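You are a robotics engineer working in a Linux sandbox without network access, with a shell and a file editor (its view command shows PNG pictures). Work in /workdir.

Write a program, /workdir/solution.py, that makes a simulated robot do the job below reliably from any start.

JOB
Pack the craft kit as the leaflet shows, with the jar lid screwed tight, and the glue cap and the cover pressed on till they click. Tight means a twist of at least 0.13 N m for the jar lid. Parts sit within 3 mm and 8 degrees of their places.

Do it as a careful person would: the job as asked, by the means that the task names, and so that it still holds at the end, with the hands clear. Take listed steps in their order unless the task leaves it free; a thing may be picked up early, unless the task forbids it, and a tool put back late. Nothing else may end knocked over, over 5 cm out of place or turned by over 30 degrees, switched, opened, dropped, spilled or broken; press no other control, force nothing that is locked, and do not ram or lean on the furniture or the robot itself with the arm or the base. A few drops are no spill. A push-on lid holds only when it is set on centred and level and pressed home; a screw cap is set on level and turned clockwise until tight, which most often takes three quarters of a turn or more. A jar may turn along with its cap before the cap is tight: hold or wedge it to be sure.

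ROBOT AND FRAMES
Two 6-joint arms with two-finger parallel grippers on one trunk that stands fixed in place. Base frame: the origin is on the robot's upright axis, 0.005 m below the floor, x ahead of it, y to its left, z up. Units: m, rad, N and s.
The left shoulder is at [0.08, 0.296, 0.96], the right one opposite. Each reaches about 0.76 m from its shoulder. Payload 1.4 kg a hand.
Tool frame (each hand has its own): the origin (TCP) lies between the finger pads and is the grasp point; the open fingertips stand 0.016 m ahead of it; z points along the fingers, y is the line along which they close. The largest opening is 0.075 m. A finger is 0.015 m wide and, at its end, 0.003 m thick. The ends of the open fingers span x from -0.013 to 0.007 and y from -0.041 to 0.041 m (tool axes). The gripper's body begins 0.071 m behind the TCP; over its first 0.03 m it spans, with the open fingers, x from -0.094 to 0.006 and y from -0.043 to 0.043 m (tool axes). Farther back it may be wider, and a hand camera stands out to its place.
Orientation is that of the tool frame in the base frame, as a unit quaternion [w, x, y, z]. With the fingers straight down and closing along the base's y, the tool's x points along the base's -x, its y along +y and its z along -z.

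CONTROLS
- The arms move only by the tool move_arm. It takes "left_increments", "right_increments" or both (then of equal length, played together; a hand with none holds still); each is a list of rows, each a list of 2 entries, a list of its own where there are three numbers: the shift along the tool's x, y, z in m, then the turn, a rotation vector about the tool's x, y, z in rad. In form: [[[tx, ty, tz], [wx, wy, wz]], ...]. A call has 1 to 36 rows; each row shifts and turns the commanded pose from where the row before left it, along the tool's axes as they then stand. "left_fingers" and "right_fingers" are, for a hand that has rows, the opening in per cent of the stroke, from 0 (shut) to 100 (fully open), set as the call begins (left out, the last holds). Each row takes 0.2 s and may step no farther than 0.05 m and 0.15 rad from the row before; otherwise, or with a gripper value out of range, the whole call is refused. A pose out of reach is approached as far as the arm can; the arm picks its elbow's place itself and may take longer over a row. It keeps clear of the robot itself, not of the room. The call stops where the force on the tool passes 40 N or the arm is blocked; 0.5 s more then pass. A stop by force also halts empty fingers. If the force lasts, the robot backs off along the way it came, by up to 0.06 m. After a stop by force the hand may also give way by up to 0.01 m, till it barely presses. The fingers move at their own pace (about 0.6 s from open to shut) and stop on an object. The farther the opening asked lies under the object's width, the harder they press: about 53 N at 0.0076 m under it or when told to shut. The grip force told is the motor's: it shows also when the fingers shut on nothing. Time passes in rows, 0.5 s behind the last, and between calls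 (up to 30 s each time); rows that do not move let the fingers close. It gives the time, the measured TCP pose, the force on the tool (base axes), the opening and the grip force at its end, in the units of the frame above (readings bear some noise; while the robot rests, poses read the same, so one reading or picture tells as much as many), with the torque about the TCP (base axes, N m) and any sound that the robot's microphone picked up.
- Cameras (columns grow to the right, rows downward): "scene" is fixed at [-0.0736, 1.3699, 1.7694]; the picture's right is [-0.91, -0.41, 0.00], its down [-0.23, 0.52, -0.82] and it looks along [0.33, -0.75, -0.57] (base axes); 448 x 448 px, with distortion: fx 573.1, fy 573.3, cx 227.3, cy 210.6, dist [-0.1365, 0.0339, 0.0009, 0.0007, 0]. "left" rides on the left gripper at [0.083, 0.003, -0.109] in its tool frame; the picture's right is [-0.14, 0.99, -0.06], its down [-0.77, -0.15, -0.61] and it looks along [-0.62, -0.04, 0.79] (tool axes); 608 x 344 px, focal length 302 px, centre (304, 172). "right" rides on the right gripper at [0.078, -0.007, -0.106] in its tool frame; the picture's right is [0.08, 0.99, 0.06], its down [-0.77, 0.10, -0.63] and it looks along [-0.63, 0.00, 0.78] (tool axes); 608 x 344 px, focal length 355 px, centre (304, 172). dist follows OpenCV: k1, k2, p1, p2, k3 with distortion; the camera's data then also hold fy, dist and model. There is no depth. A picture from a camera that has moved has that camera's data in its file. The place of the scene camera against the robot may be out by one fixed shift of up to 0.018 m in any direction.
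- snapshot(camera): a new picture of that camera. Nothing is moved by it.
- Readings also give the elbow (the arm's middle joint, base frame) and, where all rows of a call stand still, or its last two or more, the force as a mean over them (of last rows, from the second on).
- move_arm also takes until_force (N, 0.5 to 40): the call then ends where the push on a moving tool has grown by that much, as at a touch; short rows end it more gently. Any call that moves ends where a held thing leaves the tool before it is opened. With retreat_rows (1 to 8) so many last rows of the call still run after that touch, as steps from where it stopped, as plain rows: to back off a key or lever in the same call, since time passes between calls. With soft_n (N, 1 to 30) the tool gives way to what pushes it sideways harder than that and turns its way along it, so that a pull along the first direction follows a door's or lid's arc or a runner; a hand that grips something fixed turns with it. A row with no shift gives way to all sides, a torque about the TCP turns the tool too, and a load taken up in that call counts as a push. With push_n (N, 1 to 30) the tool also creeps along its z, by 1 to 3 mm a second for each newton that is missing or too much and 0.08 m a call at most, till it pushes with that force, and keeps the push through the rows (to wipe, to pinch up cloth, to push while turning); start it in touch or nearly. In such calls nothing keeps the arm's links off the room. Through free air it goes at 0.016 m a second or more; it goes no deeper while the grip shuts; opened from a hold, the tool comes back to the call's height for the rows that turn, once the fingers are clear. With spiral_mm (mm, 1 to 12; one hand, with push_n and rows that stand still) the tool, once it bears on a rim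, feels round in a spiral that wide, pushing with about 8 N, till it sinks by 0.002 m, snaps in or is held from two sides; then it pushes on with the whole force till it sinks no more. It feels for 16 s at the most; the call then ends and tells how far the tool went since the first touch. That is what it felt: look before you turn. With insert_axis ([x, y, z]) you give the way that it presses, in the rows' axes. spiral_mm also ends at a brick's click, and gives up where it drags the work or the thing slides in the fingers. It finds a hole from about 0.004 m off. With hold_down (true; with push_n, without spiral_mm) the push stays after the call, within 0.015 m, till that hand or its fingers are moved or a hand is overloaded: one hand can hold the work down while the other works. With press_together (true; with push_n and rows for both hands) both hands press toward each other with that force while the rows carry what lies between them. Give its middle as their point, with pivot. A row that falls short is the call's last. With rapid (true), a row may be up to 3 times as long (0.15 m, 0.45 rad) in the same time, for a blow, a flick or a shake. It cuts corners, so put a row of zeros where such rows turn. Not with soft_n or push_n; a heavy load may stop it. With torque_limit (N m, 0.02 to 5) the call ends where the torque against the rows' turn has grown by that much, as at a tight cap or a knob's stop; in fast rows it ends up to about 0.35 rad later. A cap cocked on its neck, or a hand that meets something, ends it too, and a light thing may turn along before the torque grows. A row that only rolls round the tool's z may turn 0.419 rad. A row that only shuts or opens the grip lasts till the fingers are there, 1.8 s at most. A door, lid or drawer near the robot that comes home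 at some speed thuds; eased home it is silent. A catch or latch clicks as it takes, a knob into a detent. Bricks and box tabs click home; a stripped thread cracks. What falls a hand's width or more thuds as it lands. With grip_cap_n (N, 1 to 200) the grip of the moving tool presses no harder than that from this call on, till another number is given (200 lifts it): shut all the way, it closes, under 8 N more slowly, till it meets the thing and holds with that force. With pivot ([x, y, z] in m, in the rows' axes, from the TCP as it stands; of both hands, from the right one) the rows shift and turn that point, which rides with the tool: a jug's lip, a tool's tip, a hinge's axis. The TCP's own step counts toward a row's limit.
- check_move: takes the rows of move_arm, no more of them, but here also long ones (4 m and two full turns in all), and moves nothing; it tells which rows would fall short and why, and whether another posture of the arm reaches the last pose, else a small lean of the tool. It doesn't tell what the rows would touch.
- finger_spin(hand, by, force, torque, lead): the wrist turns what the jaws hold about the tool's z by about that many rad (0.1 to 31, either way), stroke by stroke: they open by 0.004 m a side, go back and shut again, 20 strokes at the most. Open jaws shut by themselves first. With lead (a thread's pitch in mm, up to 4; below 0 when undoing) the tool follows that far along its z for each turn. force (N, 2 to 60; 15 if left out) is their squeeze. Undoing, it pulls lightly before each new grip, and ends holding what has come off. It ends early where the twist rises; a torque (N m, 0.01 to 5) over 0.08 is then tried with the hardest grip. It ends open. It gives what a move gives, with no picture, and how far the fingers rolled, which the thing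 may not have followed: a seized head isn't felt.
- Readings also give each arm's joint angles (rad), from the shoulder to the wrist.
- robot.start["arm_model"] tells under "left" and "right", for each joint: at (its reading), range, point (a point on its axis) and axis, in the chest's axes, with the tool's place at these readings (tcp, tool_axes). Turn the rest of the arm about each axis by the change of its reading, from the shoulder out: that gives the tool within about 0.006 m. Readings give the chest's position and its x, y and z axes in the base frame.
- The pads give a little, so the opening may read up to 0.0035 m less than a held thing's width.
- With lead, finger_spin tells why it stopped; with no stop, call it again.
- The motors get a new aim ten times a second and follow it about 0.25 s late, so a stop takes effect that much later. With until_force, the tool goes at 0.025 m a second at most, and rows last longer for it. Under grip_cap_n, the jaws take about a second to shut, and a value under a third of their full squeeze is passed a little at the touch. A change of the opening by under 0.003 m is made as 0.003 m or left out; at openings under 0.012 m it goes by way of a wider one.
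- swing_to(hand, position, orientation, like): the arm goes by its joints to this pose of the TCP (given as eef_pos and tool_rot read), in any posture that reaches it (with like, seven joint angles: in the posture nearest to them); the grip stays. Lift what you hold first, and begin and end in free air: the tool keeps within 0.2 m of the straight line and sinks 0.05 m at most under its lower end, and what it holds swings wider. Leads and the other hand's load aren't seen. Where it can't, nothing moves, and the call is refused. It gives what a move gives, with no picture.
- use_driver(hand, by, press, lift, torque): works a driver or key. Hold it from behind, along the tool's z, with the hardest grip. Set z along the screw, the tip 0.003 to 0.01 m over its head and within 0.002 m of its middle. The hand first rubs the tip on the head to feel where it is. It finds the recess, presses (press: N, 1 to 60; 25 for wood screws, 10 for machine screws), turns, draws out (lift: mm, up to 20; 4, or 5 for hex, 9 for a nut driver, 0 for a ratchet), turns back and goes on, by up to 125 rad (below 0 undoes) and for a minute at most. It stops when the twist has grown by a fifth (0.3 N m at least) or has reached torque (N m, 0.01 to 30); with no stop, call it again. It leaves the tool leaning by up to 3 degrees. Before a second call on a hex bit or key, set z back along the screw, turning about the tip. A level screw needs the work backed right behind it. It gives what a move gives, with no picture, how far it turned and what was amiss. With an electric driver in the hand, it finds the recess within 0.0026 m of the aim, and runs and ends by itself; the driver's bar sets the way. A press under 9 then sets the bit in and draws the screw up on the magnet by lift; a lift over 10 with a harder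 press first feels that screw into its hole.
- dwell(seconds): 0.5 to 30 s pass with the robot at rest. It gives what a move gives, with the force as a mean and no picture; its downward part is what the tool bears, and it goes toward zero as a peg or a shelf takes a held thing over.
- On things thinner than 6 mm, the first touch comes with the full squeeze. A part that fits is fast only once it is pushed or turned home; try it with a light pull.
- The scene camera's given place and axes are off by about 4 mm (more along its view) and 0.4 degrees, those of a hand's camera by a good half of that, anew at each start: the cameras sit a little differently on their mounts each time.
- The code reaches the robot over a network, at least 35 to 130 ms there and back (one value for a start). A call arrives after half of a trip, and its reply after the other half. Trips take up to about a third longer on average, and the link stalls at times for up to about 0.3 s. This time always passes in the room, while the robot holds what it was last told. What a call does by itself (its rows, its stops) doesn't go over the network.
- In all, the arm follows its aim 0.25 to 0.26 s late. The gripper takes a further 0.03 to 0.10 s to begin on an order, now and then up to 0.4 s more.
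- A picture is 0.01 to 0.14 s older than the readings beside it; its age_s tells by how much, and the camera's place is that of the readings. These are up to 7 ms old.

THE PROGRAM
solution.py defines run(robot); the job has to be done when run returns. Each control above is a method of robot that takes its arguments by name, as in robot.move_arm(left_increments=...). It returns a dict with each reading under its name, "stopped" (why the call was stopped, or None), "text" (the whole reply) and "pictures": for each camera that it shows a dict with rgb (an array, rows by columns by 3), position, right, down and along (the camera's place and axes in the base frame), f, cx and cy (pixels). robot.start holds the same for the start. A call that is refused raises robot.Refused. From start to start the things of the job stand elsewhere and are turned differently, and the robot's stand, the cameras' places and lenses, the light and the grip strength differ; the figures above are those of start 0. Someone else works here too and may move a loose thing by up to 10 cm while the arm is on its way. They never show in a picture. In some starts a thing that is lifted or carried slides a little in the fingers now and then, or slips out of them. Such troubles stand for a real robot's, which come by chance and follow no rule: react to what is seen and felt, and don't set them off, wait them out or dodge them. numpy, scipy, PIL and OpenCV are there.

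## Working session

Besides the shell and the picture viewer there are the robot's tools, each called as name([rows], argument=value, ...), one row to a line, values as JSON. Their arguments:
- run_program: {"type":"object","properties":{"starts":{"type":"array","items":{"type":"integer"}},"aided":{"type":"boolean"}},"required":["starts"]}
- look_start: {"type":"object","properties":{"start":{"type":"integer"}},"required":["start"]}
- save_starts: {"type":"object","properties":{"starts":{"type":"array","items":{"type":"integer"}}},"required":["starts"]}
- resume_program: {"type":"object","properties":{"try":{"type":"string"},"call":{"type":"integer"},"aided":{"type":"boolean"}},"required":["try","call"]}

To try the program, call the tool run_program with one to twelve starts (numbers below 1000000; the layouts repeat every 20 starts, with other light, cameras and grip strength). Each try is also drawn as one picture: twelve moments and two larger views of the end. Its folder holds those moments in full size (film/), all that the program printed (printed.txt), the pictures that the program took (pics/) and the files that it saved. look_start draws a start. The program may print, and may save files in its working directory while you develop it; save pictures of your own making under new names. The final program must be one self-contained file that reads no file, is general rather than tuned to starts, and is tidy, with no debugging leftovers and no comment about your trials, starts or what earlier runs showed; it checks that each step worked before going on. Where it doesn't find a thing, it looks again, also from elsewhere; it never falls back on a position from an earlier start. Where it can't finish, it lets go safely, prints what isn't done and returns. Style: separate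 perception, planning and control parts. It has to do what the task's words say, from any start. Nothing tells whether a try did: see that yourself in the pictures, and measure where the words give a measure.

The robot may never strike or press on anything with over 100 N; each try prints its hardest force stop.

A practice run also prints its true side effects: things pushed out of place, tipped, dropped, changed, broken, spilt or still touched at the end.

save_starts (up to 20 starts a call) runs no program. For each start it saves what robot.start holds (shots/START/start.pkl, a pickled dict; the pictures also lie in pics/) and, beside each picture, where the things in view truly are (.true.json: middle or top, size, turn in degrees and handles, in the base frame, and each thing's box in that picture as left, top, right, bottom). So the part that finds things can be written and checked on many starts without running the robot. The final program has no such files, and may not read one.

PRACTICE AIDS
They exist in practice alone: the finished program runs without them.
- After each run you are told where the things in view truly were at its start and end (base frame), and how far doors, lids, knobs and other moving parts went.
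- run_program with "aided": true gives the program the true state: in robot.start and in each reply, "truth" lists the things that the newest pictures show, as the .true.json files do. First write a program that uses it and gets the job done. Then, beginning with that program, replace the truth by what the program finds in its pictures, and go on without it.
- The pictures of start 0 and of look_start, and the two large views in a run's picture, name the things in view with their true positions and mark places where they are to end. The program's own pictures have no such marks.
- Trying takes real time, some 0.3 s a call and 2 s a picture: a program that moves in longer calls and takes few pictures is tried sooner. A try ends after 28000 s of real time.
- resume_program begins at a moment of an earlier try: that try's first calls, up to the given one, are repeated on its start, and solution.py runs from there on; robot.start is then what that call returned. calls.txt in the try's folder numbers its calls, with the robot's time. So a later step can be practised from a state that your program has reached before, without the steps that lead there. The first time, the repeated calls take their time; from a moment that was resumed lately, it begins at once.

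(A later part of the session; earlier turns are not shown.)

```bash
cd /workdir && cat src/s5_plan.py
```

```text
# ======================================================================================
# Planning
# ======================================================================================

DOWN = np.diag([-1.0, 1.0, -1.0])
PAD = np.array([-0.003, 0, 0.009])
TIP_CORNERS = np.array([[0.0053, 0, TIP], [-0.0066, 0, TIP]])
LEANS = np.array([-0.7, -0.6, -0.45, -0.3, -0.15, 0, 0.12, 0.24, 0.36, 0.48, 0.6, 0.7, 0.78, 0.86, 0.93, 1, 1.05])
DRAG_ATTITUDES = ([-0.3, -0.15, 0, 0.15, 0.3],  # swings, leans and rolls
                  np.r_[-0.8:1:0.08, 1:1.17:0.02], [-1.9, -1.5, -1.1, -0.7, 0, 0.7, 1.1, 1.5, 1.9])
SURVEY = np.array([  # postures for looking round: turn toward the middle, reach, height, lean, roll
    (0, 0.2, 0.99, 0.3, 0), (0.3, 0.2, 0.99, 0, 0), (0.15, 0.27, 0.99, 0, 0.8), (0, 0.27, 0.99, 0.15, 1.2),
    (0.15, 0.34, 0.99, 0.15, 1.95), (0.6, 0.42, 0.99, 0, 1.95), (0.15, 0.34, 0.99, 0.3, 0.8),
    (0.6, 0.42, 0.96, 0.1, 0.3)])
SHELF = (upright(0.05, 0, 0.805), (0.255, 0.86, 0), 0.064)  # the trunk's plate that carries the arms

# Balls (x, y, z, radius; mm, tool frame) that enclose a finger, measured from its pad, and the rest of the hand.
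FINGER_BALLS = np.array([(2, 1, 13, 3), (-4, 1, 13, 3), (1, 2, 3, 5), (-12, 2, 3, 5), (0, 4, -10, 6), (-22, 4, -10, 6),
                         (-2, 7, -25, 9), (-17, 7, -25, 9), (-32, 7, -25, 9), (-5, 11, -45, 14), (-26, 11, -45, 14),
                         (-48, 11, -45, 14)]) * MM
HAND_BALLS = np.array([(x, y, -74, 17) for x in (-6, -32, -58, -82) for y in (-44, -15, 15, 44)] +
                      [(-44, 0, -110, 42), (-44, 0, -166, 45), (15, 0, -112, 14), (45, 0, -110, 14)]) * MM
CAMERA, CAMERA_RADIUS = np.array([0.08, 0, -0.107]), 0.021
FIELD_OF_VIEW = np.array([0.88, 0.49])  # tangents of the half angles
LINE_OF_SIGHT = np.outer([0.2, 0.4, 0.6, 0.8], CAMERA)


def tool_axes(heading, lean=0.0, roll=0.0):
    """Fingers down, the camera behind them as seen along the heading, the fingertips leant forward."""
    return turns(2, heading) @ turns(1, -lean) @ DOWN @ turns(2, roll)


def posture(hand, inward, reach, height, lean, roll):
    """Joints from the arm's turn toward the middle, the wrist's reach and the tool's height, lean and roll."""
    axes = tool_axes(inward * INWARD[hand], lean, roll * INWARD[hand])
    place = ROOT[hand] + turns(2, inward * INWARD[hand]) @ [reach, 0, 0] + axes @ [TCP_OFFSET, 0, HAND + WRIST]
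    return np.clip(backward(hand, frame((*place[:2], height), axes)), *JOINT_LIMITS)


def parked(hand, roll=0):
    return posture(hand, 0.15, 0.17, 1.04, 0.25, roll)


def hull_planes(points):
    """Rows (nx, ny, d) such that the largest n.p + d is about the distance outside the points' convex hull."""
    return ConvexHull(np.asarray(points)[:, :2]).equations


def beyond(planes, points):
    return (points[..., :2] @ planes[:, :2].T + planes[:, 2]).max(-1)


def carried(poses, points):
    """The points in each of an array of poses."""
    return points @ np.swapaxes(poses[..., :3, :3], -1, -2) + poses[..., None, :3, 3]


def moved(poses, shifts):
    return frames(poses[..., :3, 3] + shifts, poses[..., :3, :3])


class Move(NamedTuple):
    """Takes a part from start to goal. grasp is the tool's pose in the part.

    Kinds: seat, relay (to a resting place), slide (the base), drag (with the fingertips on top), screw.
    """

    cost: float
    part: Part
    hand: str
    hold: Hold | None
    grasp: np.ndarray
    start: np.ndarray
    goal: np.ndarray
    kind: str


def cheapest(moves):
    return min(filter(None, moves), key=lambda move: move.cost, default=None)


class Space:
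    """Tells how much room an arm has, and finds ways through it."""

    def __init__(self, scene):
        self.scene = scene
        self.footprints = np.zeros((0, 3))
        self.table_planes = self.open_planes = None

    def learn(self):
        """The table surely reaches as far as things have been seen on it, and no wall stands between them."""
        rims = [apply(pose, part.shape.rim * self.scene.size) for part, pose in self.scene.poses().items()]
        self.footprints = np.vstack([self.footprints, *rims])
        self.table_planes = hull_planes(self.footprints)
        self.open_planes = hull_planes(np.vstack([self.footprints, spots((-0.2, 0.17), (-0.42, 0.42), 0)]))

    def obstacles(self, poses):
        """Upright prisms (pose, outline, height) for the things at these poses."""
        size, prisms = self.scene.size, [SHELF]
        for part, pose in poses.items():
            pieces = [((0, 0), part.shape.outline, {BASE: 17, COVER: 81}.get(part, part.shape.height))]
            if part is BASE:
                pieces += [(SPOOL.seat[:2], disc(4), 41), (ROLL.seat[:2], disc(11.3), 29)]
            if part is COVER:
                pieces += [((0, 0), (70, 16, 0), 101.5)]
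            prisms += [(pose @ frame(np.r_[at, 0] * size), np.multiply(outline, size), height * size)
                       for at, outline, height in pieces]
        return prisms

    def hand_balls(self, hand):
        camera = self.scene.calibration.mounts.get(hand, frame(CAMERA))[:3, 3]
        return np.vstack([HAND_BALLS, np.r_[camera, CAMERA_RADIUS]])

    def balls(self, hand, joints, opening, load=np.zeros((0, 3))):
        """Centres and radii of balls round the fingers, the hand, what it holds, and the arm."""
        calibration = self.scene.calibration
        finger = FINGER_BALLS + [0, opening / 2, 0, 0]
        own = np.vstack([finger, finger * [1, -1, 1, 1], self.hand_balls(hand), np.c_[load, np.zeros(len(load))]])
        _, elbow, pitch, wrist = np.moveaxis(forward(hand, joints)[1], -2, 0)
        ahead = np.cross(unit(wrist - pitch), turns(2, joints[..., 0])[..., 1])
        arm = np.stack([wrist + 0.068 * ahead] + [pitch + t * (elbow - pitch) for t in (0, 0.25, 0.5, 0.75, 1)], -2)
        centres = np.concatenate([carried(calibration.tool_at(hand, joints), own[:, :3]), arm], -2)
        return centres, np.r_[own[:, 3], 0.04, [0.048] * 5]

    @staticmethod
    def clearance(centres, radii, prisms):
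        gaps = np.full(centres.shape[:-1], 1.0)
        for pose, outline, height in prisms:
            near = centres[..., 2] - radii < pose[2, 3] + height + 0.03
            x, y, z = apply(inverse(pose), centres[near]).T
            side, top = outline_distance(x, y, *outline), np.maximum(z - height, -z)
            gaps[near] = np.minimum(gaps[near], np.where((side > 0) & (top > 0), np.hypot(side, top),
                                                         np.maximum(side, top)))
        return (gaps - radii).min(-1)

    def arm_clearance(self, hand, centres, radii):
        """Room to the other arm, which waits parked."""
        other = HANDS[hand == "left"]
        there, sizes = self.balls(other, parked(other), 0.03)
        there, sizes, big = there[sizes > 0.02], sizes[sizes > 0.02] + 0.035, radii > 0.02
        return (norm(centres[..., big, None, :] - there) - radii[big, None] - sizes).min((-1, -2))

    def trespass(self, centres, radii):
        """A cost for reaching past the things, where a wall or the leaflet (which leans back) may stand."""
        if self.open_planes is None:
            return np.zeros(centres.shape[:-2])
        past = beyond(self.open_planes, centres) + radii - 0.015
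        low = past - 0.5 * (centres[..., 2] - self.scene.calibration.table)
        return 15 * np.maximum(past.max(-1), 0) + 80 * np.maximum(low.max(-1), 0)

    def raised(self, hand, joints, height):
        tool = self.scene.calibration.tool_at(hand, joints)
        if tool[2, 3] >= height:
            return joints
        off_shelf = shifted(tool, (max(0.25 - tool[0, 3], 0), 0, height - tool[2, 3]))
        return limited(self.scene.calibration.joints_for(hand, off_shelf), min(joints[2], 0.4))

    def route(self, hand, start, end, opening, load=np.zeros((0, 3))):
        """Postures from start to end along the lowest way that keeps clear, and how short of room that is."""
        prisms, table, ways = self.obstacles(self.scene.poses()), self.scene.calibration.table, []
        prisms += [(frame(place), disc(0.1 + part.shape.outline[0] / 2 * MM), part.shape.height * MM)
                   for part, place in self.scene.lost.items()
                   if part in self.scene.missing() and part is not self.scene.held]
        for height, fold in itertools.product(np.arange(0.08, 0.31, 0.03), (0, 0.25, 0.5)):
            a, b = (self.raised(hand, joints, table + height) for joints in (start, end))
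            middle = self.raised(hand, (a + b) / 2 + fold * np.array([0, -1, 1, 0, 0, 0]), table + height)
            path = np.vstack([np.linspace(p, q, 10) for p, q in itertools.pairwise([start, a, middle, b, end])])
            centres, radii = self.balls(hand, path, opening, load)
            room = np.min([self.clearance(centres, radii, prisms), self.arm_clearance(hand, centres, radii),
                           (centres[..., 2] - radii).min(-1) - table], 0)
            gone = np.r_[0, np.cumsum(norm(np.diff(centres[:, 0], axis=0)))]
            need = np.minimum(np.minimum(room[0] + 0.15 * gone, room[-1] + 0.15 * (gone[-1] - gone)) - 0.003, 0.025)
            short = max((need - room).max(), 0)
            ways.append((300 * short + gone[-1] + height + self.trespass(centres, radii).max(), short, path))
        _, short, path = min(ways, key=lambda way: way[0])
        return path, short


class Planner:
    """Chooses which hand takes a part, how, and by way of which resting place."""

    def __init__(self, scene, space):
        self.scene, self.space = scene, space
        self.failures, self.rounds = [], 0

    def lookouts(self):
        """Hands and postures from which the whole table shows; each round has somewhat different ones."""
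        shift = np.array([0.08, 0.025, -0.015, 0, 0.4]) * np.sin(2.1 * self.rounds)
        shift[0] = abs(shift[0])
        self.rounds += 1
        return [(hand, posture(hand, *station)) for hand in HANDS for station in SURVEY + shift]

    def lookouts_on(self, place, count=3):
        """Hands and postures from which this place shows well, each from another side."""
        calibration, ranked, chosen = self.scene.calibration, [], []
        stations = list(itertools.product(np.arange(-0.2, 0.9, 0.2), (0.24, 0.32, 0.4, 0.45),
                                          [calibration.table + 0.19], (0, 0.15), np.arange(-1.8, 1.9, 0.45)))
        for hand in HANDS:
            joints = np.array([posture(hand, *station) for station in stations])
            cameras = calibration.tool_at(hand, joints) @ calibration.mounts[hand]
            x, y, z = np.einsum("ni,nij->jn", place - cameras[:, :3, 3], cameras[:, :3, :3])
            centres, radii = self.space.balls(hand, joints, 0)
            behind_fingers = (np.abs(x) < 0.17 * z) & (y > -0.2 * z)
            cost = np.hypot(np.arctan2(x, z) / 2, np.arctan2(y, z) + 0.24) + 2 * np.abs(z - 0.3) + 0.2 * behind_fingers
            cost += self.space.trespass(centres, radii) + 9 * (self.space.arm_clearance(hand, centres, radii) < 0.02)
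            ranked += zip(cost, [hand] * len(cost), joints, cameras[:, :3, 3])
        for _, hand, joints, eye in sorted(ranked, key=lambda entry: entry[0]):
            if len(chosen) < count and all(norm(eye - other) > 0.08 for *_, other in chosen):
                chosen.append((hand, joints, eye))
        return [(hand, joints) for hand, joints, _ in chosen]

    def opening(self, hold):
        return min((hold.width + hold.room) * self.scene.size, FULL_OPENING)

    def standoff(self, part, hold, tools):
        """The shift from a grasp to where the fingers are over the part and the camera sees it."""
        way = unit(0.4 * UP - tools[..., :3, 2])
        top = 30 if part is BASE else part.shape.height
        return way / way[..., 2:] * ((top - hold.height) * self.scene.size + 0.015)

    def placing(self, move):
        """The tool pose that has the held part at its goal; one that has slid is levelled as far as that can be."""
        scene, balls = self.scene, self.space.hand_balls(move.hand)
        slid = np.linspace(0, rotvec(scene.in_hand @ move.grasp)[1], 40)
        tools = move.goal @ inverse(scene.in_hand) @ frames(0, turns(1, slid))
        feet = carried(tools, scene.hull(move.part, scene.in_hand))[..., 2:].min(1)
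        tools = moved(tools, UP * (feet[0] - feet))
        joints = scene.calibration.joints_for(move.hand, np.stack([tools, moved(tools, UP * 0.025)]))
        clear = (carried(tools, balls[:, :3])[..., 2] - balls[:, 3]).min(1) > scene.calibration.table + 0.005
        return next(iter(tools[clear & np.isclose(joints, limited(joints, 0.2)).all((0, 2))]), tools[-1])

    def grasps(self, hold):
        """The tool's poses in the part for this hold, and their leans."""
        headings = np.arange(0, 2 * np.pi, np.pi / 8) if hold.across is None else [hold.across - np.pi / 2]
        headings, leans = (a.ravel() for a in np.meshgrid(headings, LEANS))
        axes = tool_axes(headings, leans)
        places = np.r_[hold.at, 0] * self.scene.size - axes @ PAD
        places[:, 2] = hold.height * self.scene.size - (axes[:, 2] @ TIP_CORNERS.T).min(1)
        return frames(places, axes), leans

    def effort(self, hand, tools, shifts, opening, part, pose, others, reserve=0.15):
        """What it costs to stand at each tool pose on the part, and at its shifts; infinite where that can't be.

        reserve is how much the elbow stays bent, for later corrections.
        """
        space = self.space
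        joints = self.scene.calibration.joints_for(hand, np.stack([tools] + [moved(tools, s) for s in shifts], -3))
        slack = np.minimum(joints - JOINT_LIMITS[0] - [0, 0, reserve, 0, 0, 0], JOINT_LIMITS[1] - joints).min(-2)
        able, cost = (slack > 0.03).all(-1), np.full(tools.shape[:-2], np.inf)
        if able.any():
            joints, slack = joints[able], slack[able]
            centres, radii = space.balls(hand, joints, opening)
            fingers, things = np.arange(len(radii)) < 2 * len(FINGER_BALLS), space.obstacles(others)
            body, sizes = centres[..., ~fingers, :], radii[~fingers]
            rooms = np.min([space.clearance(body, sizes, things),
                            space.clearance(centres[..., fingers, :], radii[fingers], things),
                            space.clearance(body, sizes, space.obstacles({part: pose})),
                            space.arm_clearance(hand, centres, radii),
                            (body[..., 2] - sizes).min(-1) - self.scene.calibration.table], 2)
            strain = np.maximum(0.2 - slack, 0).sum(1) + np.square(joints[:, 0, 4:]) @ [0.8, 0.05]
            tight = 60 * np.maximum(0.008 - rooms.min(0), 0) + 80 * np.maximum(0.012 - rooms[0], 0)
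            tight[rooms.min(0) <= 0] = np.inf
            veiled = space.clearance(carried(tools[able], LINE_OF_SIGHT), 0.004, things) < 0
            cost[able] = strain + tight + veiled + space.trespass(centres, radii).max(1)
< truncated lines 265-314 >
...ting_places(self, part, base, keep_clear):
        """Free poses on the table, the handiest first, each with a cost."""
        scene, start = self.scene, self.scene.loose[part]
        places = table_grid(WORK_AREA, 0.025, scene.calibration.table).reshape(-1, 3)
        places = places[(beyond(self.space.table_planes, places) < 0) & (places[:, 0] > 0.27)]
        steps = yaw_of(start) + np.arange(0, part.period - 0.01 if part.period else 0.1, np.pi / 6)
        places, yaws = np.repeat(places, len(steps), 0), np.tile(steps, len(places))
        rims = posed(np.vstack([part.shape.rim, part.shape.rim / 2]) * scene.size, places, yaws)
        room = self.space.clearance(rims, 0.0, self.space.obstacles(self._others(part)))
        if keep_clear is not None:
            room = np.minimum(room, beyond(keep_clear, rims).min(1) - 0.005)
        reach = {hand: norm((places - ROOT[hand])[:, :2]) for hand in HANDS}
        cost = 1.2 * norm(places - start[:3, 3]) + 12 * np.maximum(0.045 - room, 0)
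        cost += 0.1 * np.abs(wrap(yaws - yaw_of(start), part.period or 1))
        for end, weight in ((start, 1.5), (scene.seat(part, base), 5)):
            cost += weight * np.min([np.maximum(np.maximum(reach[hand], norm((end[:3, 3] - ROOT[hand])[:2])), 0.43) +
                                     np.maximum(0.3 - reach[hand], 0) + 0.3 * np.maximum(reach[hand] - 0.43, 0) - 0.43
                                     for hand in HANDS], 0)
        cost[(room < 0.018) | (beyond(self.space.table_planes, rims).max(1) > 0.005)] = np.inf
        while cost.min(initial=np.inf) < np.inf:
            k = cost.argmin()
            yield cost[k], upright(*places[k], yaws[k])
            cost[(norm(places - places[k]) < 0.04) & (yaws == yaws[k])] = np.inf

    def relay(self, part, picks, puts, base=None, keep_clear=None):
        """The first move of the cheapest way to the seat that leads over one resting place or several."""
        places, rests, best = self.resting_places(part, base, keep_clear), [], None
        for count, good_enough in ((12, 2.5), (24, 3.5), (90, 0)):
            rests += [(0.8 + 0.5 * cost, self.table_of(part, pose)) for cost, pose in itertools.islice(places, count)]
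            to_go = collections.defaultdict(lambda: np.inf, {key: cost for key, (cost, _) in puts.items()})
            for _ in range(3):
                tolls = [toll + min([(cost + to_go[key]).min() for key, (cost, _) in rest.items()] +
                                    [np.inf if keep_clear is None else 5]) for toll, rest in rests]
                for toll, (_, rest) in zip(tolls, rests):
                    to_go.update({key: np.minimum(to_go[key], cost + toll) for key, (cost, _) in rest.items()})
            for toll, (_, rest) in zip(tolls, rests):
                move = self.link(part, picks, rest)
                if move and move.cost + toll < (best.cost if best else np.inf):
                    best = move._replace(cost=move.cost + toll)
            if best and best.cost < good_enough:
                break
        return best

    def rightings(self, part, pose):
        """The options for giving a fallen part its quarter turn on the spot.

        Where the hand would come too near the table, the part is let go a little early or high, and settles by itself.
        """
        size, shape, others, options = self.scene.size, part.righted.shape, self._others(part), {}
        early = np.linspace(0, 0.5, 4)[:, None]
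        axes = turns(2, np.arange(0, 6.28, np.pi / 12)) @ turns(1, early * np.arctan(shape.outline[0] / shape.height))
        turned = frames(0, axes) @ inverse(shape.laid_over(size))
        turned = moved(turned, -UP * carried(turned, part.shape.hull * size)[..., 2:].min(-2))
        for hand, hold in itertools.product(HANDS, part.holds):
            grasps = self.grasps(hold)[0][:, None, None]
            balls = np.vstack([self.space.hand_balls(hand) + [0, 0, 0, 0.011], np.c_[TIP_CORNERS, [0.004] * 2]])
            drop = (balls[:, 3] - carried(turned @ grasps, balls[:, :3])[..., 2]).max(-1, initial=0)
            goals, low = frames(pose[:3, 3] + UP * drop[..., None], np.eye(3)) @ turned, drop < 0.014
            tools, cost = (goals @ grasps)[low], np.where(low, 3 * early**2 + 200 * drop, np.inf)
            shifts = [self.standoff(part.righted, hold, tools), UP * 0.028]
            cost[low] += self.effort(hand, tools, shifts, self.opening(hold), part.righted, pose, others)
            cost, goals = cost.reshape(len(grasps), -1), goals.reshape(len(grasps), -1, 4, 4)
            options[hand, hold] = cost.min(1), goals[np.arange(len(grasps)), cost.argmin(1)]
        return options

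    def toward_upright(self, part):
        """The next move that rights a fallen part, or lays it where that can be done."""
        start = self.scene.loose[part]
        picks = self.table_of(part, start)
        moves = [self.scene.flat(start) and self.link(part, picks, self.rightings(part, start))]
        for toll, pose in itertools.islice(self.resting_places(part, None, None), 48):
            rest = self.table_of(part, pose)
            first = self.link(part, picks, rest)
            second = first and self.link(part, rest, self.rightings(part, pose))
            moves.append(second and first._replace(cost=first.cost + second.cost + 0.8 + 0.5 * toll))
        return cheapest(moves) or self.make_room(part) or self.drag(part)

    def touches(self, part, start, pull):
        """Where the fingertips may bear on a part for this pull, each with a cost.

        They catch best just past an edge. On the flat top they may slip, and near its front they would tip the part.
        """
        size, height, ahead, places = self.scene.size, part.shape.height, unit(pull), []
        if part in (BOTTLE, JAR):
            return []
        if part is BASE:
            return [(apply(start, np.r_[other.seat[:2], 16] * size), 0) for other in (STAMP, BOTTLE, JAR)]
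        backs = -np.sign(ahead @ start[:3, :2]) * start[:3, :2] if part.period else -ahead[:, None]
        for back, width in zip(backs.T, (HANDLE if part is COVER else part.shape).outline):
            places += [(start[:3, 3] + (UP * height + (width / 2 + past) * back) * size, cost)
                       for past, cost in ((7, 0), (4, 0.5), (3, 0.9), (-2, 3), (-10, 3.1), (-16, 3.3))
                       if back @ ahead < -0.5 and (past > 0 or width + past > 0.5 * height + norm(pull) / size)]
        return places

    def drag(self, part, others=None):
        """The cheapest way to draw a part into easier reach with the closed fingertips on top of it."""
        scene, moves = self.scene, []
        start, others = scene.poses()[part], self._others(part) if others is None else others
        swing, lean, roll = (a.ravel() for a in np.meshgrid(*DRAG_ATTITUDES))
        for hand in HANDS:
            away = (start[:3, 3] - ROOT[hand]) * [1, 1, 0]
            ahead = unit(away) * np.sign(0.3 - norm(away))
            axes = tool_axes(np.arctan2(away[1], away[0]) + swing, lean, roll)
            corners = np.einsum("nij,nj->ni", axes, TIP_CORNERS[(axes[:, 2] @ TIP_CORNERS.T).argmin(1)])
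            for angle, length in itertools.product((0, -0.4, 0.4, -0.8, 0.8), (0.08, 0.05, 0.03, 0.014)):
                pull = length * rot(UP * angle) @ ahead
                rims = apply(start, part.shape.rim * scene.size) + np.linspace(0.3, 1, 5)[:, None, None] * pull
                if (self.space.clearance(rims, 0.0, self.space.obstacles(others)).min() < 0.012 or
                        beyond(self.space.table_planes, rims).max() > 0.02):
                    continue
                for touch, risk in self.touches(part, start, pull):
                    tools = frames(touch - corners, axes)
                    cost = self.effort(hand, tools, [UP * 0.025, pull], 0, part, start, others, reserve=0.06)
                    cost += risk * (0.6 + 10 * length) + np.abs(lean) + 0.1 * np.abs(roll) + 2 * angle**2 - 10 * length
                    if cost.min() < np.inf:
                        moves.append(Move(5 + cost.min(), part, hand, None, inverse(start) @ tools[cost.argmin()],
                                          start, shifted(start, pull), "drag"))
        return cheapest(moves)

    def toward_seat(self, part):
        """The next move that gets the part to its seat, or nearer to that."""
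        picks = self.table_of(part, self.scene.loose[part])
        puts = self.table_of(part, self.scene.seat(part), True)
        hides_the_kit = part is COVER and not self.scene.flat(self.scene.loose[part])
        moves = [None if hides_the_kit else self.link(part, picks, puts, True)]
        if not moves[0] or moves[0].cost > 1.2:
            moves.append(self.link(part, picks, picks) and self.relay(part, picks, puts))
        distance = min(norm((self.scene.loose[part][:3, 3] - ROOT[hand])[:2]) for hand in HANDS)
        if all(not move or move.cost > 6 for move in moves) and not 0.22 < distance < 0.5:
            moves.append(self.drag(part))
        return cheapest(moves) or self.make_room(part)

    def out_of_the_way(self, part, keep_clear, base=None):
        puts = self.table_of(part, self.scene.seat(part, base), True, {})
        return self.relay(part, self.table_of(part, self.scene.loose[part]), puts, base, keep_clear)

    def make_room(self, part):
        """Moves a neighbour away that keeps the hands from the part."""
        pose = self.scene.poses()[part]
        for other in sorted(self.scene.loose, key=lambda other: norm((self.scene.loose[other] - pose)[:3, 3])):
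            rest = {p: at for p, at in self._others(part).items() if p is not other}
            picks = self.table_of(part, pose, others=rest)
            wish = other is not part and (self.link(part, picks, picks) or self.drag(part, rest))
            if wish:
                palm = apply(wish.start @ wish.grasp, np.vstack([HAND_BALLS[:, :3], CAMERA]))
                planes = hull_planes(np.vstack([palm, pose[:3, 3] + ring(0.025, 0)])) - [0, 0, 0.015]
                move = other in self.in_the_way(planes) and self.out_of_the_way(other, planes)
                if move:
                    return move
        return None

    def workable(self, base):
        """Whether a hand could seat every part that is still to go in, with the base at this pose."""
        return all(any(np.isfinite(cost).any() for cost, _ in
                       self.table_of(part, self.scene.seat(part, base), True, {}).values())
                   for part in PARTS[::-1] if part not in self.scene.seated)

    def swept(self, goal):
        return hull_planes(np.vstack([self.scene.hull(BASE, pose) for pose in (self.scene.calibration.base, goal)]))

    def in_the_way(self, planes):
        return [part for part, pose in self.scene.loose.items()
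                if beyond(planes, self.scene.hull(part, pose)).min() < 0.011]

    def base_goal(self):
        """The pose for the base that brings its seats within easy reach for the least shifting of things."""
        scene, start, ranked = self.scene, self.scene.calibration.base, []
        parts = [part for part in PARTS if part not in scene.seated]
        roots = np.array([ROOT[hand][:2] for hand in HANDS])[:, None]
        fetch = norm(np.array([scene.loose.get(part, start)[:2, 3] for part in parts]) - roots)
        for dx, dy, turn in itertools.product(np.arange(-0.3, 0.05, 0.02), np.arange(-0.24, 0.25, 0.02),
                                              (0, -0.22, 0.22, -0.45, 0.45)):
            goal = nudged(start, np.r_[dx, dy, 0, UP * turn])
            rim = apply(goal, BASE.shape.rim * scene.size)
            reach = norm(apply(goal, np.array([part.seat for part in parts]) * scene.size)[:, :2] - roots)
            if rim[:, 0].min() < 0.25 or (LID in parts and reach[:, parts.index(LID)].min() > 0.44):
                continue
            leans = np.maximum(np.stack([np.maximum(reach, fetch), reach]) - 0.45, 0).min(1) / 0.22
            cost = np.minimum(np.where(leans[0] < 0.48, 2 * leans[0]**2, 9), 1 + 2 * leans[1]**2).sum()
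            cost += 40 * max(reach[fetch[:, -1].argmin(), -1] - 0.47, 0)  # the cover is too big to hand over
            cost += 100 * max(beyond(self.space.table_planes, rim).max() - 0.015, 0)
            cost += sum(3 if part is COVER else 1 for part in self.in_the_way(self.swept(goal)))
            ranked.append((cost + 4 * np.hypot(dx, dy) + abs(turn) + 0.6 * (norm([dx, dy, turn]) > 0.01), goal))
        ranked.sort(key=lambda entry: entry[0])
        return next((goal for _, goal in ranked[:80] if self.workable(shifted(goal, (0.01, 0, 0)))), None)

    def toward_base_goal(self, goal):
        """The next move that gets the base to its goal: things in its way go first."""
        planes, start = self.swept(goal), self.scene.calibration.base
        blockers = self.in_the_way(planes)
        for part in sorted(blockers, key=lambda part: -part.shape.outline[1]):
            move = self.out_of_the_way(part, planes, goal)
            if move:
                return move
        if blockers:
            return None
        picks = self.table_of(BASE, start, others={p: at for p, at in self._others(BASE).items()
                                                   if p is not ROLL or p in self.scene.loose})
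        for share in (1, 0.5):
            puts = self.table_of(BASE, nudged(start, share * twist_between(start, goal)), others=self.scene.loose)
            move = self.link(BASE, picks, puts)
            if move:
                return move
        return self.drag(BASE) or self.make_room(BASE)

    def stroke(self):
        """The longest and easiest clockwise stroke on the jar's lid."""
        seat, hold, step, moves = self.scene.seat(LID), LID.holds[0]._replace(height=4), np.pi / 12, []
        grasp = self.grasps(hold)[0][LEANS == 0][0]
        poses = seat @ frames(0, turns(2, -step * np.arange(33)))
        for hand in HANDS:
            cost = self.effort(hand, poses @ grasp, [UP * 0.03], self.opening(hold), LID, seat, self._others(LID, True))
            moves += [Move(cost[k:k + n + 1].max() - n * step, LID, hand, hold, grasp, poses[k], poses[k + n], "screw")
                      for k in range(24) for n in range(2, 9)]
        return cheapest(move for move in moves if move.cost < np.inf)

    def next_move(self, part):
        """What to do next for this part. The base is brought within easy reach first."""
        scene, base = self.scene, self.scene.calibration.base
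        if part is LID and part in scene.seated:
            return self.stroke() or self.drag(BASE)
        if scene.stance(part).righted:
            return self.toward_upright(scene.stance(part))
        if not scene.seated or not self.workable(base):
            goal = self.base_goal()
            move = goal is not None and not np.allclose(goal, base) and self.toward_base_goal(goal)
            if move:
                return move
        return self.toward_seat(part)
```

```bash
cd /workdir && cat src/s4_find.py
```

```text
# Leeway for a part's pose, by where it is: standard deviations of three shifts (m) and three turns (rad).
ON_TABLE = [0.005, 0.005, 0.0012, 0.004, 0.004, 0.1]
ASKEW = [0.005, 0.005, 0.004, 0.08, 0.08, 0.1]
FIRM_IN_HAND = [0.003, 0.0005, 0.003, 0.0001, 0.003, 0.0001]
SLID_IN_HAND = [0.004, 0.0005, 0.004, 0.0001, 0.1, 0.0001]
COVER_SWAY = np.array([0, 0, 0, 0.01, 0, 0.015])
IN_SEAT = [0.001, 0.001, 0.003, 0.06, 0.06, 0.03]
LEVEL_IN_SEAT = [0.0008, 0.0008, 0.0002, 0.002, 0.002, 0.02]

WORK_AREA = np.array([[0.1, -0.7], [0.9, 0.7]])


def table_grid(area, step, z):
    x, y = np.meshgrid(*(np.arange(low, high, step) for low, high in area.T), indexing="ij")
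    return np.stack([x, y, z + 0 * x], -1)


def around(place):
    return place[:2] + np.array([[-0.15], [0.15]])


def posed(points, places, yaws):
    """The points of a part, for each of many places and turns."""
    return places[:, None] + points @ turns(2, -yaws)


def facing(view, places):
    away = view.camera[:3, 3] - places
    return np.arctan2(away[:, 1], away[:, 0])


def colour_score(view, patches, size, places, yaws, mask):
    """From 0 to 1 for each place: whether the patches that show have their colours."""
    score = np.ones(len(places))
    for colour, points in patches:
        pixels = view.pixels(posed(points * size, places, yaws))
        shows = view.within(pixels, mask)
        score *= ((view.likeness(colour, pixels) * shows).sum(1) + 0.06) / (shows.sum(1) + 0.1)
    return score


def best_of(scores, least, count):
    return np.argsort(-scores)[:(scores > least).sum()][:count]


def candidates(view, part, size, table, area, count):
    """The poses on the table at which colours and edges most suggest the part."""
    places = table_grid(area, 0.005 if part is COVER else 0.0025, table).reshape(-1, 3)
    pixels = view.pixels(places + UP * part.patches[0][1][0, 2] * size)
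    busy = cv2.dilate((norm(view.edge_field) > 0.15).astype(np.uint8), np.ones((61, 61), np.uint8)) & view.free
    places = places[view.within(pixels, busy) & (norm(places - view.camera[:3, 3]) < 0.7)]
    yaws = facing(view, places)
    steps = np.arange(0, part.period or 0.01, 0.07 if part is COVER else 0.175)
    keep = best_of(colour_score(view, part.patches[:1], size, places, yaws, view.free), 0.4, 300000 // len(steps))
    places, yaws = np.repeat(places[keep], len(steps), 0), np.tile(steps, len(keep)) if part.period else yaws[keep]
    score = np.ones(len(places))
    for k, patch in enumerate(part.patches[::-1], 1):
        score = score * colour_score(view, [patch], size, places, yaws, view.free)
        keep = best_of(score, 0.15, 40000 if k == len(part.patches) else None)
        places, yaws, score = places[keep], yaws[keep], score[keep]
    marks = part.shape.edges(np.array([0 if part.period else 250, 0, 350.0]))
    marks = marks[::len(marks) // 40 + 1]
    pixels, normals = view.edge_pixels(posed(marks[:, :3] * size, places, yaws), posed(marks[:, 3:6], 0 * places, yaws))
    score = np.sqrt(score) * (sample(view.edge_field, pixels) * doubled(normals)).sum(2).mean(1)
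    poses = []
    while len(poses) < count and score.max(initial=0) > 0.05:
        best = score.argmax()
        poses.append(upright(*places[best], yaws[best]))
        score[norm(places - places[best]) < 0.006] = 0
    return poses


class Sighting(Fit):
    """A fit of a part, scored by its edges and its colours."""

    def __init__(self, view, part, size, guess, leeway=ON_TABLE, hidden_by=(), search=0, axes=np.eye(3), group=None):
        leeway = np.r_[leeway[:5], leeway[5] if part.period else 1e-3]
        super().__init__(view, group or part.shape, size, guess, leeway, hidden_by, search, axes=axes)
        place, eye = self.pose[None, :3, 3], apply(inverse(self.pose), view.camera[:3, 3]) / size
        turn = rot(UP * (0 if part.period else facing(view, place)[0] - yaw_of(self.pose)))
        neighbours = Group(group.members[1:] if group else [])
        base_shows_through = group and part in (ROLL, JAR)
        patches = [(colour, points[neighbours.shows(points @ turn.T, eye)] @ (self.pose[:3, :3] @ turn).T)
                   for colour, points in part.patches[:1 if base_shows_through else None]]
        self.colours = colour_score(view, patches, size, place, np.zeros(1), self.mask)[0]
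        self.score = self.quality * self.colours**0.3


def base_candidates(view, size, table, area=WORK_AREA):
    """Poses in this area at which the base would cover the most teal and the least of anything else."""
    cell = 0.005
    places = table_grid(WORK_AREA, cell, table + 0.012)
    pixels, inside = view.pixels(places), ((places[..., :2] >= area[0]) & (places[..., :2] <= area[1])).all(-1)
    evidence = ((2 * view.likeness("teal", pixels) - 1) * view.within(pixels, view.free)).astype(np.float32)
    offsets, found = table_grid(np.array([[-30, -30], [30.5, 30.5]]) * cell, cell, 0) / size, []
    for yaw in np.arange(0, np.pi, 0.087):
        x, y, _ = np.moveaxis(offsets @ rot(UP * yaw), -1, 0)
        distance = outline_distance(x, y, *BASE.shape.outline)
        score = cv2.filter2D(evidence, -1, (distance < 0) * 1.0)
        score = np.where(inside, score - cv2.filter2D(np.maximum(evidence, 0), -1, (distance > 3) * 1.0), -np.inf)
        found.append((score.max() / (distance < 0).sum(), *places.reshape(-1, 3)[score.argmax(), :2], yaw))
    share, x, y, yaw = max(found)
    return share, [upright(x, y, table, yaw + flip) for flip in (0, np.pi)]


class Scene:
    """Where everything is believed to be."""

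    SEEN = 0.42

    def __init__(self):
        self.calibration = Calibration()
        self.loose = {}
        self.seated = {}
        self.fast = set()
        self.lost = {}
        self.held, self.in_hand = None, None
        self.base_found = False

    @property
    def size(self):
        return self.calibration.size

    def seat(self, part, base=None):
        return (self.calibration.base if base is None else base) @ frame(self.place(part) * self.size)

    def place(self, part):
        """Where the part sits in the base, or is to; cap and lid go where their bottle and jar were seen."""
        under = self.seated.get(CARRIER.get(part), part.seat)
        return self.seated.get(part, np.r_[under[:2], part.seat[2]])

    def in_kit(self, part):
        """The part's shape among what is seated. The base counts the edges of the seated parts as its own."""
        others = [other for other in (BASE, *self.seated) if other not in (part, COVER)]
        return Group([(part.shape, np.zeros(3), 1)] +
                     [(other.shape, self.place(other) - self.place(part), 3 * (part is BASE)) for other in others])

    def poses(self):
        return {BASE: self.calibration.base, **{part: self.seat(part) for part in self.seated}, **self.loose}

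    def stance(self, part):
        """The way in which the part lies about, if it does."""
        return next((stance for stance in part.stances if stance in self.loose), None)

    def missing(self):
        return [part for part in PARTS if not self.stance(part) and part not in self.seated]

    def undone(self):
        return [part for part in PARTS if part not in (self.fast if part in FASTENED else self.seated)]

    def unseat(self, part, pose):
        self.loose[part] = pose
        self.seated.pop(part, None)

    def leave(self, part, pose):
        """Notes that the part is let go at this pose."""
        if part.righted and tilt_of(pose) > np.pi / 4:
            middle = apply(pose, UP * part.shape.height * self.size / 2)
            part, pose = part.righted, pose @ part.righted.shape.laid_over(self.size)
            pose = upright(*middle[:2], self.calibration.table, yaw_of(pose))
        self.loose[part] = pose

    def lose(self, part, pose):
        """Notes that the part has gone from about this pose."""
        self.lost[part.stances[0]] = np.r_[pose[:2, 3], self.calibration.table]
        self.loose.pop(part, None)
        self.seated.pop(part, None)
        self.fast.discard(part)
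        self.held = None if part is self.held else self.held
        self.base_found &= part is not BASE

    def hull(self, part, pose):
        return apply(pose, part.shape.hull * self.size)

    def in_front(self, view, part, pose):
        """Hulls of the opaque things that may hide this one."""
        reach = norm((pose - view.camera)[:2, 3]) + (0.15 if part in (BASE, COVER) else -0.015)
        poses = self.loose if part is BASE or part in self.seated else self.poses()
        poses = {other: at for other, at in poses.items() if norm((at - view.camera)[:2, 3]) < reach}
        if self.held:
            poses[self.held] = view.tool @ self.in_hand
        elif COVER in self.seated:
            poses[COVER] = self.seat(COVER)
        hulls = [apply(at, HANDLE_HULL * self.size) if other is COVER else self.hull(other, at)
                 for other, at in poses.items() if other not in (part, BASE)]
        return [hull for hull in hulls if apply(inverse(view.camera), hull)[:, 2].min() > 0.01]

    def on_base(self, pose):
        return outline_distance(*apply(inverse(self.calibration.base), pose[:3, 3])[:2] / self.size,
                                *BASE.shape.outline) < 0

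    def flat(self, pose):
        """Whether a part at this pose stands on the bare table."""
        return tilt_of(pose) < 0.035 and pose[2, 3] < self.calibration.table + 0.012 and not self.on_base(pose)

    def settled(self, pose):
        return upright(*pose[:2, 3], self.calibration.table, yaw_of(pose)) if self.flat(pose) else pose

    def sight(self, view, part, pose, search, hidden_by=()):
        leeway = np.multiply(ON_TABLE if self.flat(pose) else ASKEW, [1, 1, 1 + 2 * (part is COVER), 1, 1, 1])
        return Sighting(view, part, self.size, pose, leeway, hidden_by, search)

    def find_base(self, views):
        """Finds the base with no idea of where it is, and calibrates the arms on it."""
        calibration, shape, wide = self.calibration, self.in_kit(BASE), [0.02] * 3 + [0.06] * 3
        leads = [(*base_candidates(calibration.place(view), self.size, calibration.table), view) for view in views]
        fits = [Fit(view, shape, self.size, pose, wide, search=16, spread=5)
                for _, poses, view in sorted(leads, key=lambda lead: -lead[0])[:5] for pose in poses]
        fits = [Fit(fit.view, shape, self.size, fit.pose, wide, search=6) for fit in fits]
        best = max(fits, key=lambda fit: fit.quality * min(fit.share / 0.6, 1))
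        if best.quality < 0.58 or best.share < 0.4:
            return
        calibration.loosen_base(0.1, best.pose)
        self.base_found = calibration.see_base(best.view, best)
        for *_, view in sorted(leads, key=lambda lead: -lead[0]):
            if view is not best.view:
                fit = Fit(calibration.place(view), shape, self.size, calibration.base, wide, search=56, spread=5)
                fit = Fit(view, shape, self.size, fit.pose, wide, search=6)
                if fit.share > 0.3 and fit.quality > 0.85 * best.quality:
                    calibration.see_base(view, fit)

    def find_parts(self, views, parts, area=WORK_AREA):
        """Looks for these parts or stances; each part gets the free place and stance that the views agree on most."""
        claims = []
        for part in parts:
            self.loose.pop(part, None)
        for part in parts:
            leads = [self.sight(view, part, pose, 10 * (part is COVER))
                     for view in views for pose in self._guesses(view, part, area)]
            leads = [s for s in leads if s.score > self.SEEN and s.share > 0.4]
            leads.sort(key=lambda s: -s.score * s.share)
            for _ in range(6):
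                if not leads:
                    break
                pose = self.settled(leads[0].pose)
                leads = [s for s in leads if norm((s.pose - pose)[:2, 3]) > 0.008]
                checks = [self.sight(view, part, pose, 6) for view in views]
                doubt = 0.37 if part.righted else 0.35
                claims.append((sum(max(s.score - doubt, -0.15) * s.share**2 for s in checks), part, pose))
        for evidence, part, pose in sorted(claims, key=lambda claim: -claim[0]):
            if evidence > 0.05 and not self.stance(part) and not self._taken(part, pose):
                self.loose[part] = pose

    def _guesses(self, view, part, area):
        """Likely poses on the table; for a part that has been lost, also on the base and askew in its seat."""
        table = self.calibration.table
        poses = [pose for pose in candidates(view, part, self.size, table, area, 3) if not self.on_base(pose)]
        if part.stances[0] in self.lost:
            raised = candidates(view, part, self.size, table + 15 * self.size, area, 3)
            if part is COVER:
                return poses + [Fit(view, HANDLE, self.size, pose, [0.03] * 3 + [0.2] * 3, search=10).pose
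                                for pose in raised]
            poses += filter(self.on_base, raised)
        if part in self.lost:
            poses += [shifted(self.seat(part), UP * part.entry * self.size * share) for share in (0, 0.5, 1)]
        return poses

    def _taken(self, part, pose):
        """Whether another part stands at this pose."""
        return part is not COVER and any(
            outline_distance(*apply(inverse(at), pose[:3, 3])[:2] / self.size, *other.shape.outline) < 2
            for other, at in self.poses().items() if other not in (BASE, CARRIER.get(part)))

    def observe_base(self, view):
        """Follows the base and returns its pose as it appears in this view, or None if it doesn't."""
        calibration, leeway = self.calibration, [0.01, 0.01, 0.003, 0.007, 0.007, 0.04]
        shape = self.in_kit(BASE)
        hidden_by = self.in_front(calibration.place(view), BASE, calibration.base)
        fit = Fit(view, shape, self.size, calibration.base, leeway, hidden_by, search=16)
        if fit.count < (60 if self.held and fit.quality > 0.65 else 120):
            return None
        hazy = self.held is COVER or COVER in self.seated
        if fit.quality < (0.45 if hazy else 0.55):
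            elsewhere = min(base_candidates(view, self.size, calibration.table, around(calibration.base[:3, 3]))[1],
                            key=lambda pose: norm(twist_between(pose, calibration.base)))
            fits = [fit] + [Fit(view, shape, self.size, pose, leeway, hidden_by, search=30, spread=5)
                            for pose in (calibration.base, elsewhere)]
            margins = [fit.quality - (0.43 - 0.06 * hazy if norm((fit.pose - calibration.base)[:3, 3]) < 0.015 else
                                      0.6 if fit.count > 250 else 1) for fit in fits]
            fit, self.base_found = fits[np.argmax(margins)], max(margins) > 0
            if not self.base_found:
                return None
        self.base_found, seen = True, inverse(view.camera) @ fit.pose
        if not calibration.see_base(view, fit, gate=25):
            calibration.loosen_base(0.02, fit.pose)
            calibration.see_base(view, fit)
        return calibration.place(view).camera @ frame(seen[:3, 3] * self.size / fit.size, seen[:3, :3])

    def _sight_held(self, view, guess, leeway, search, group=None, part=None):
        closing = view.tool[:3, 1]
        ahead = unit(np.cross(closing, UP))
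        axes = np.c_[ahead, closing, np.cross(ahead, closing)]
        leeway = leeway + COVER_SWAY * (self.held is COVER)
        return Sighting(view, part or self.held, self.size, guess, leeway, (), search, axes, group)

    def observe_grip(self, view, part, pose, grasp):
        """Measures how a part that hasn't been lifted yet sits in the shut fingers."""
        self.loose.pop(part, None)
        self.held = part
        play = twist_between(inverse(grasp), inverse(view.tool) @ pose) * [1, 0, 1, 0, 1, 0]
        self.in_hand = nudged(inverse(grasp), play)
        sighting = self._sight_held(view, view.tool @ self.in_hand, FIRM_IN_HAND, 20)
        for _ in range(2):
            sighting = self._sight_held(view, sighting.pose, FIRM_IN_HAND, 0)
        if sighting.quality > self.SEEN:
            self.in_hand = inverse(view.tool) @ sighting.pose

    def observe_held(self, view, sunk=False):
        """Follows the part, which may have slid in the fingers; returns whether it was seen there."""
        guess = view.tool @ self.in_hand
        turned, group = turned_like(self.held, guess, self.seat(self.held)), self.in_kit(self.held) if sunk else None
        sight = functools.partial(self._sight_held, view, group=group)
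        best, slid = sight(turned, FIRM_IN_HAND, 0), sight(turned, SLID_IN_HAND, 14)
        if best.quality < max(0.7, slid.quality - 0.04) or slid.departure() > 1.5:
            pads = view.tool @ frame(PAD)
            slides = [shifted(pads @ frame(axes=turns(1, pitch)) @ inverse(pads) @ turned, -UP * drop)
                      for drop in (0, 0.007, 0.014, 0.021)[:1 if sunk else 4] for pitch in (0, -0.18, 0.18, -0.4, 0.4)]
            slid = max((sight(pose, SLID_IN_HAND, 14) for pose in slides),
                       key=lambda s: s.support - 0.3 * norm(twist_between(turned, s.pose)[3:]))
            slid = sight(slid.pose, SLID_IN_HAND, 0)
            unturned = sight(frame(slid.pose[:3, 3], turned[:3, :3]), FIRM_IN_HAND, 0)
            off_colour = slid.colours < 0.2 * best.colours
            merits = [s.support + bonus - 10 * max(norm((s.pose @ inverse(turned) @ pads - pads)[:2, 3]) - 0.005, 0)
                      for s, bonus in ((best, 0.035), (unturned, 0.022), (slid, -0.08 * off_colour))]
            best = (best, unturned, slid)[np.argmax(merits)]
        if best.quality > self.SEEN:
            self.in_hand = inverse(view.tool) @ best.pose @ inverse(turned) @ guess
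        return best.quality > self.SEEN

    def fingertips_over(self, view, part):
        """How far over the foot of the upright part between them the fingertips are."""
        guesses = [level(view.tool @ frame((PAD[0], 0, TIP + height))) for height in np.arange(-0.024, 0.007, 0.006)]
        best = max((self._sight_held(view, guess, FIRM_IN_HAND, 8, part=part) for guess in guesses),
                   key=lambda s: s.support)
        return (inverse(view.tool) @ best.pose)[2, 3] - TIP

    def observe_seated(self, view, part, base):
        """Whether the part is seen in its seat; None if this view can't tell."""
        seat, group = base @ frame(part.seat * self.size), self.in_kit(part)
        hidden_by = self.in_front(view, part, seat)
        free = Sighting(view, part, self.size, seat, IN_SEAT, hidden_by, 12, group=group)
        if free.share < 0.4 or free.count < 25:
            return None
        flush = Sighting(view, part, self.size, seat, LEVEL_IN_SEAT, hidden_by, group=group)
        off = inverse(seat) @ free.pose
        highest = apply(off, part.shape.rim * self.size)[:, 2].max() - 0.0035 * (part is LID and part not in self.fast)
        askew = norm(off[:2, 3]) > 0.0028 or off[2, 3] < -0.0035 or highest > 0.0033 or tilt_of(off) > 0.13
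        close = norm((seat - view.camera)[:3, 3]) < 0.22 and part not in FASTENED
        if askew and close and free.quality > max(flush.quality + 0.035, 0.65):
            self.unseat(part, free.pose)
            return False
        best = flush if askew else free
        if best.quality < max(free.quality - 0.05, self.SEEN) or best.score < (0.14 if best.quality > 0.65 else 0.22):
            return False
        if best.score < 0.33:
            return None
        if part not in FASTENED:
            off = inverse(seat) @ flush.pose
            self.seated[part] = part.seat + np.r_[np.clip(off[:2, 3] / self.size, -0.8, 0.8), 0]
        return True

    def _overlooked(self, part, pose):
        """Whether the part was missed at this place before and turned out to be there, so that it shows faintly."""
        return part.stances[0] in self.lost and norm((self.lost[part.stances[0]] - pose[:3, 3])[:2]) < 0.008

    def _gapes(self, fit):
        """Whether this fit of the lid is close and steep enough to show its mouth, and does."""
        eye = (fit.view.camera - fit.pose)[:3, 3]
        mouth = Fit(fit.view, LID_MOUTH, self.size, fit.pose, [0.0003] * 3 + [0.001] * 3, spread=1.5)
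        return fit.share > 0.9 and norm(eye) < 0.2 and unit(eye)[2] > 0.45 and mouth.quality > 0.55

    def observe_loose(self, view):
        """Follows the loose parts, looks round for those that are gone, and returns the poses of the ones seen."""
        seen, gone = {}, []
        for part, pose in list(self.loose.items()):
            distance = norm(apply(pose, UP * part.shape.height * self.size) - view.camera[:3, 3])
            if distance >= 0.45:
                continue
            fit = self.sight(view, part, pose, 5 // max(distance, 0.14), self.in_front(view, part, pose))
            if part is COVER:
                absent = fit.count > 25 and fit.quality < 0.25
            else:
                absent = fit.share > 0.6 and fit.score < 0.25 and fit.quality < self.SEEN and distance < 0.35
            enough = 0.33 if self._overlooked(part, pose) else 0.51
            if (fit.share > 0.3 or fit.count > 60) and (fit.score > self.SEEN or fit.quality > enough):
                if part is LID and part in self.lost and self._gapes(fit):
                    del self.loose[part]
                    part = part.stances[-1]
                self.loose[part] = self.settled(fit.pose)
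                seen[part] = level(fit.pose) if self.flat(fit.pose) else fit.pose
            elif absent:
                self.lose(part, pose)
                gone.append(part)
        for part in gone:
            self.find_parts([view], [part], around(self.lost[part.stances[0]]))
        return seen | {part: self.loose[part] for part in gone if part in self.loose}
```

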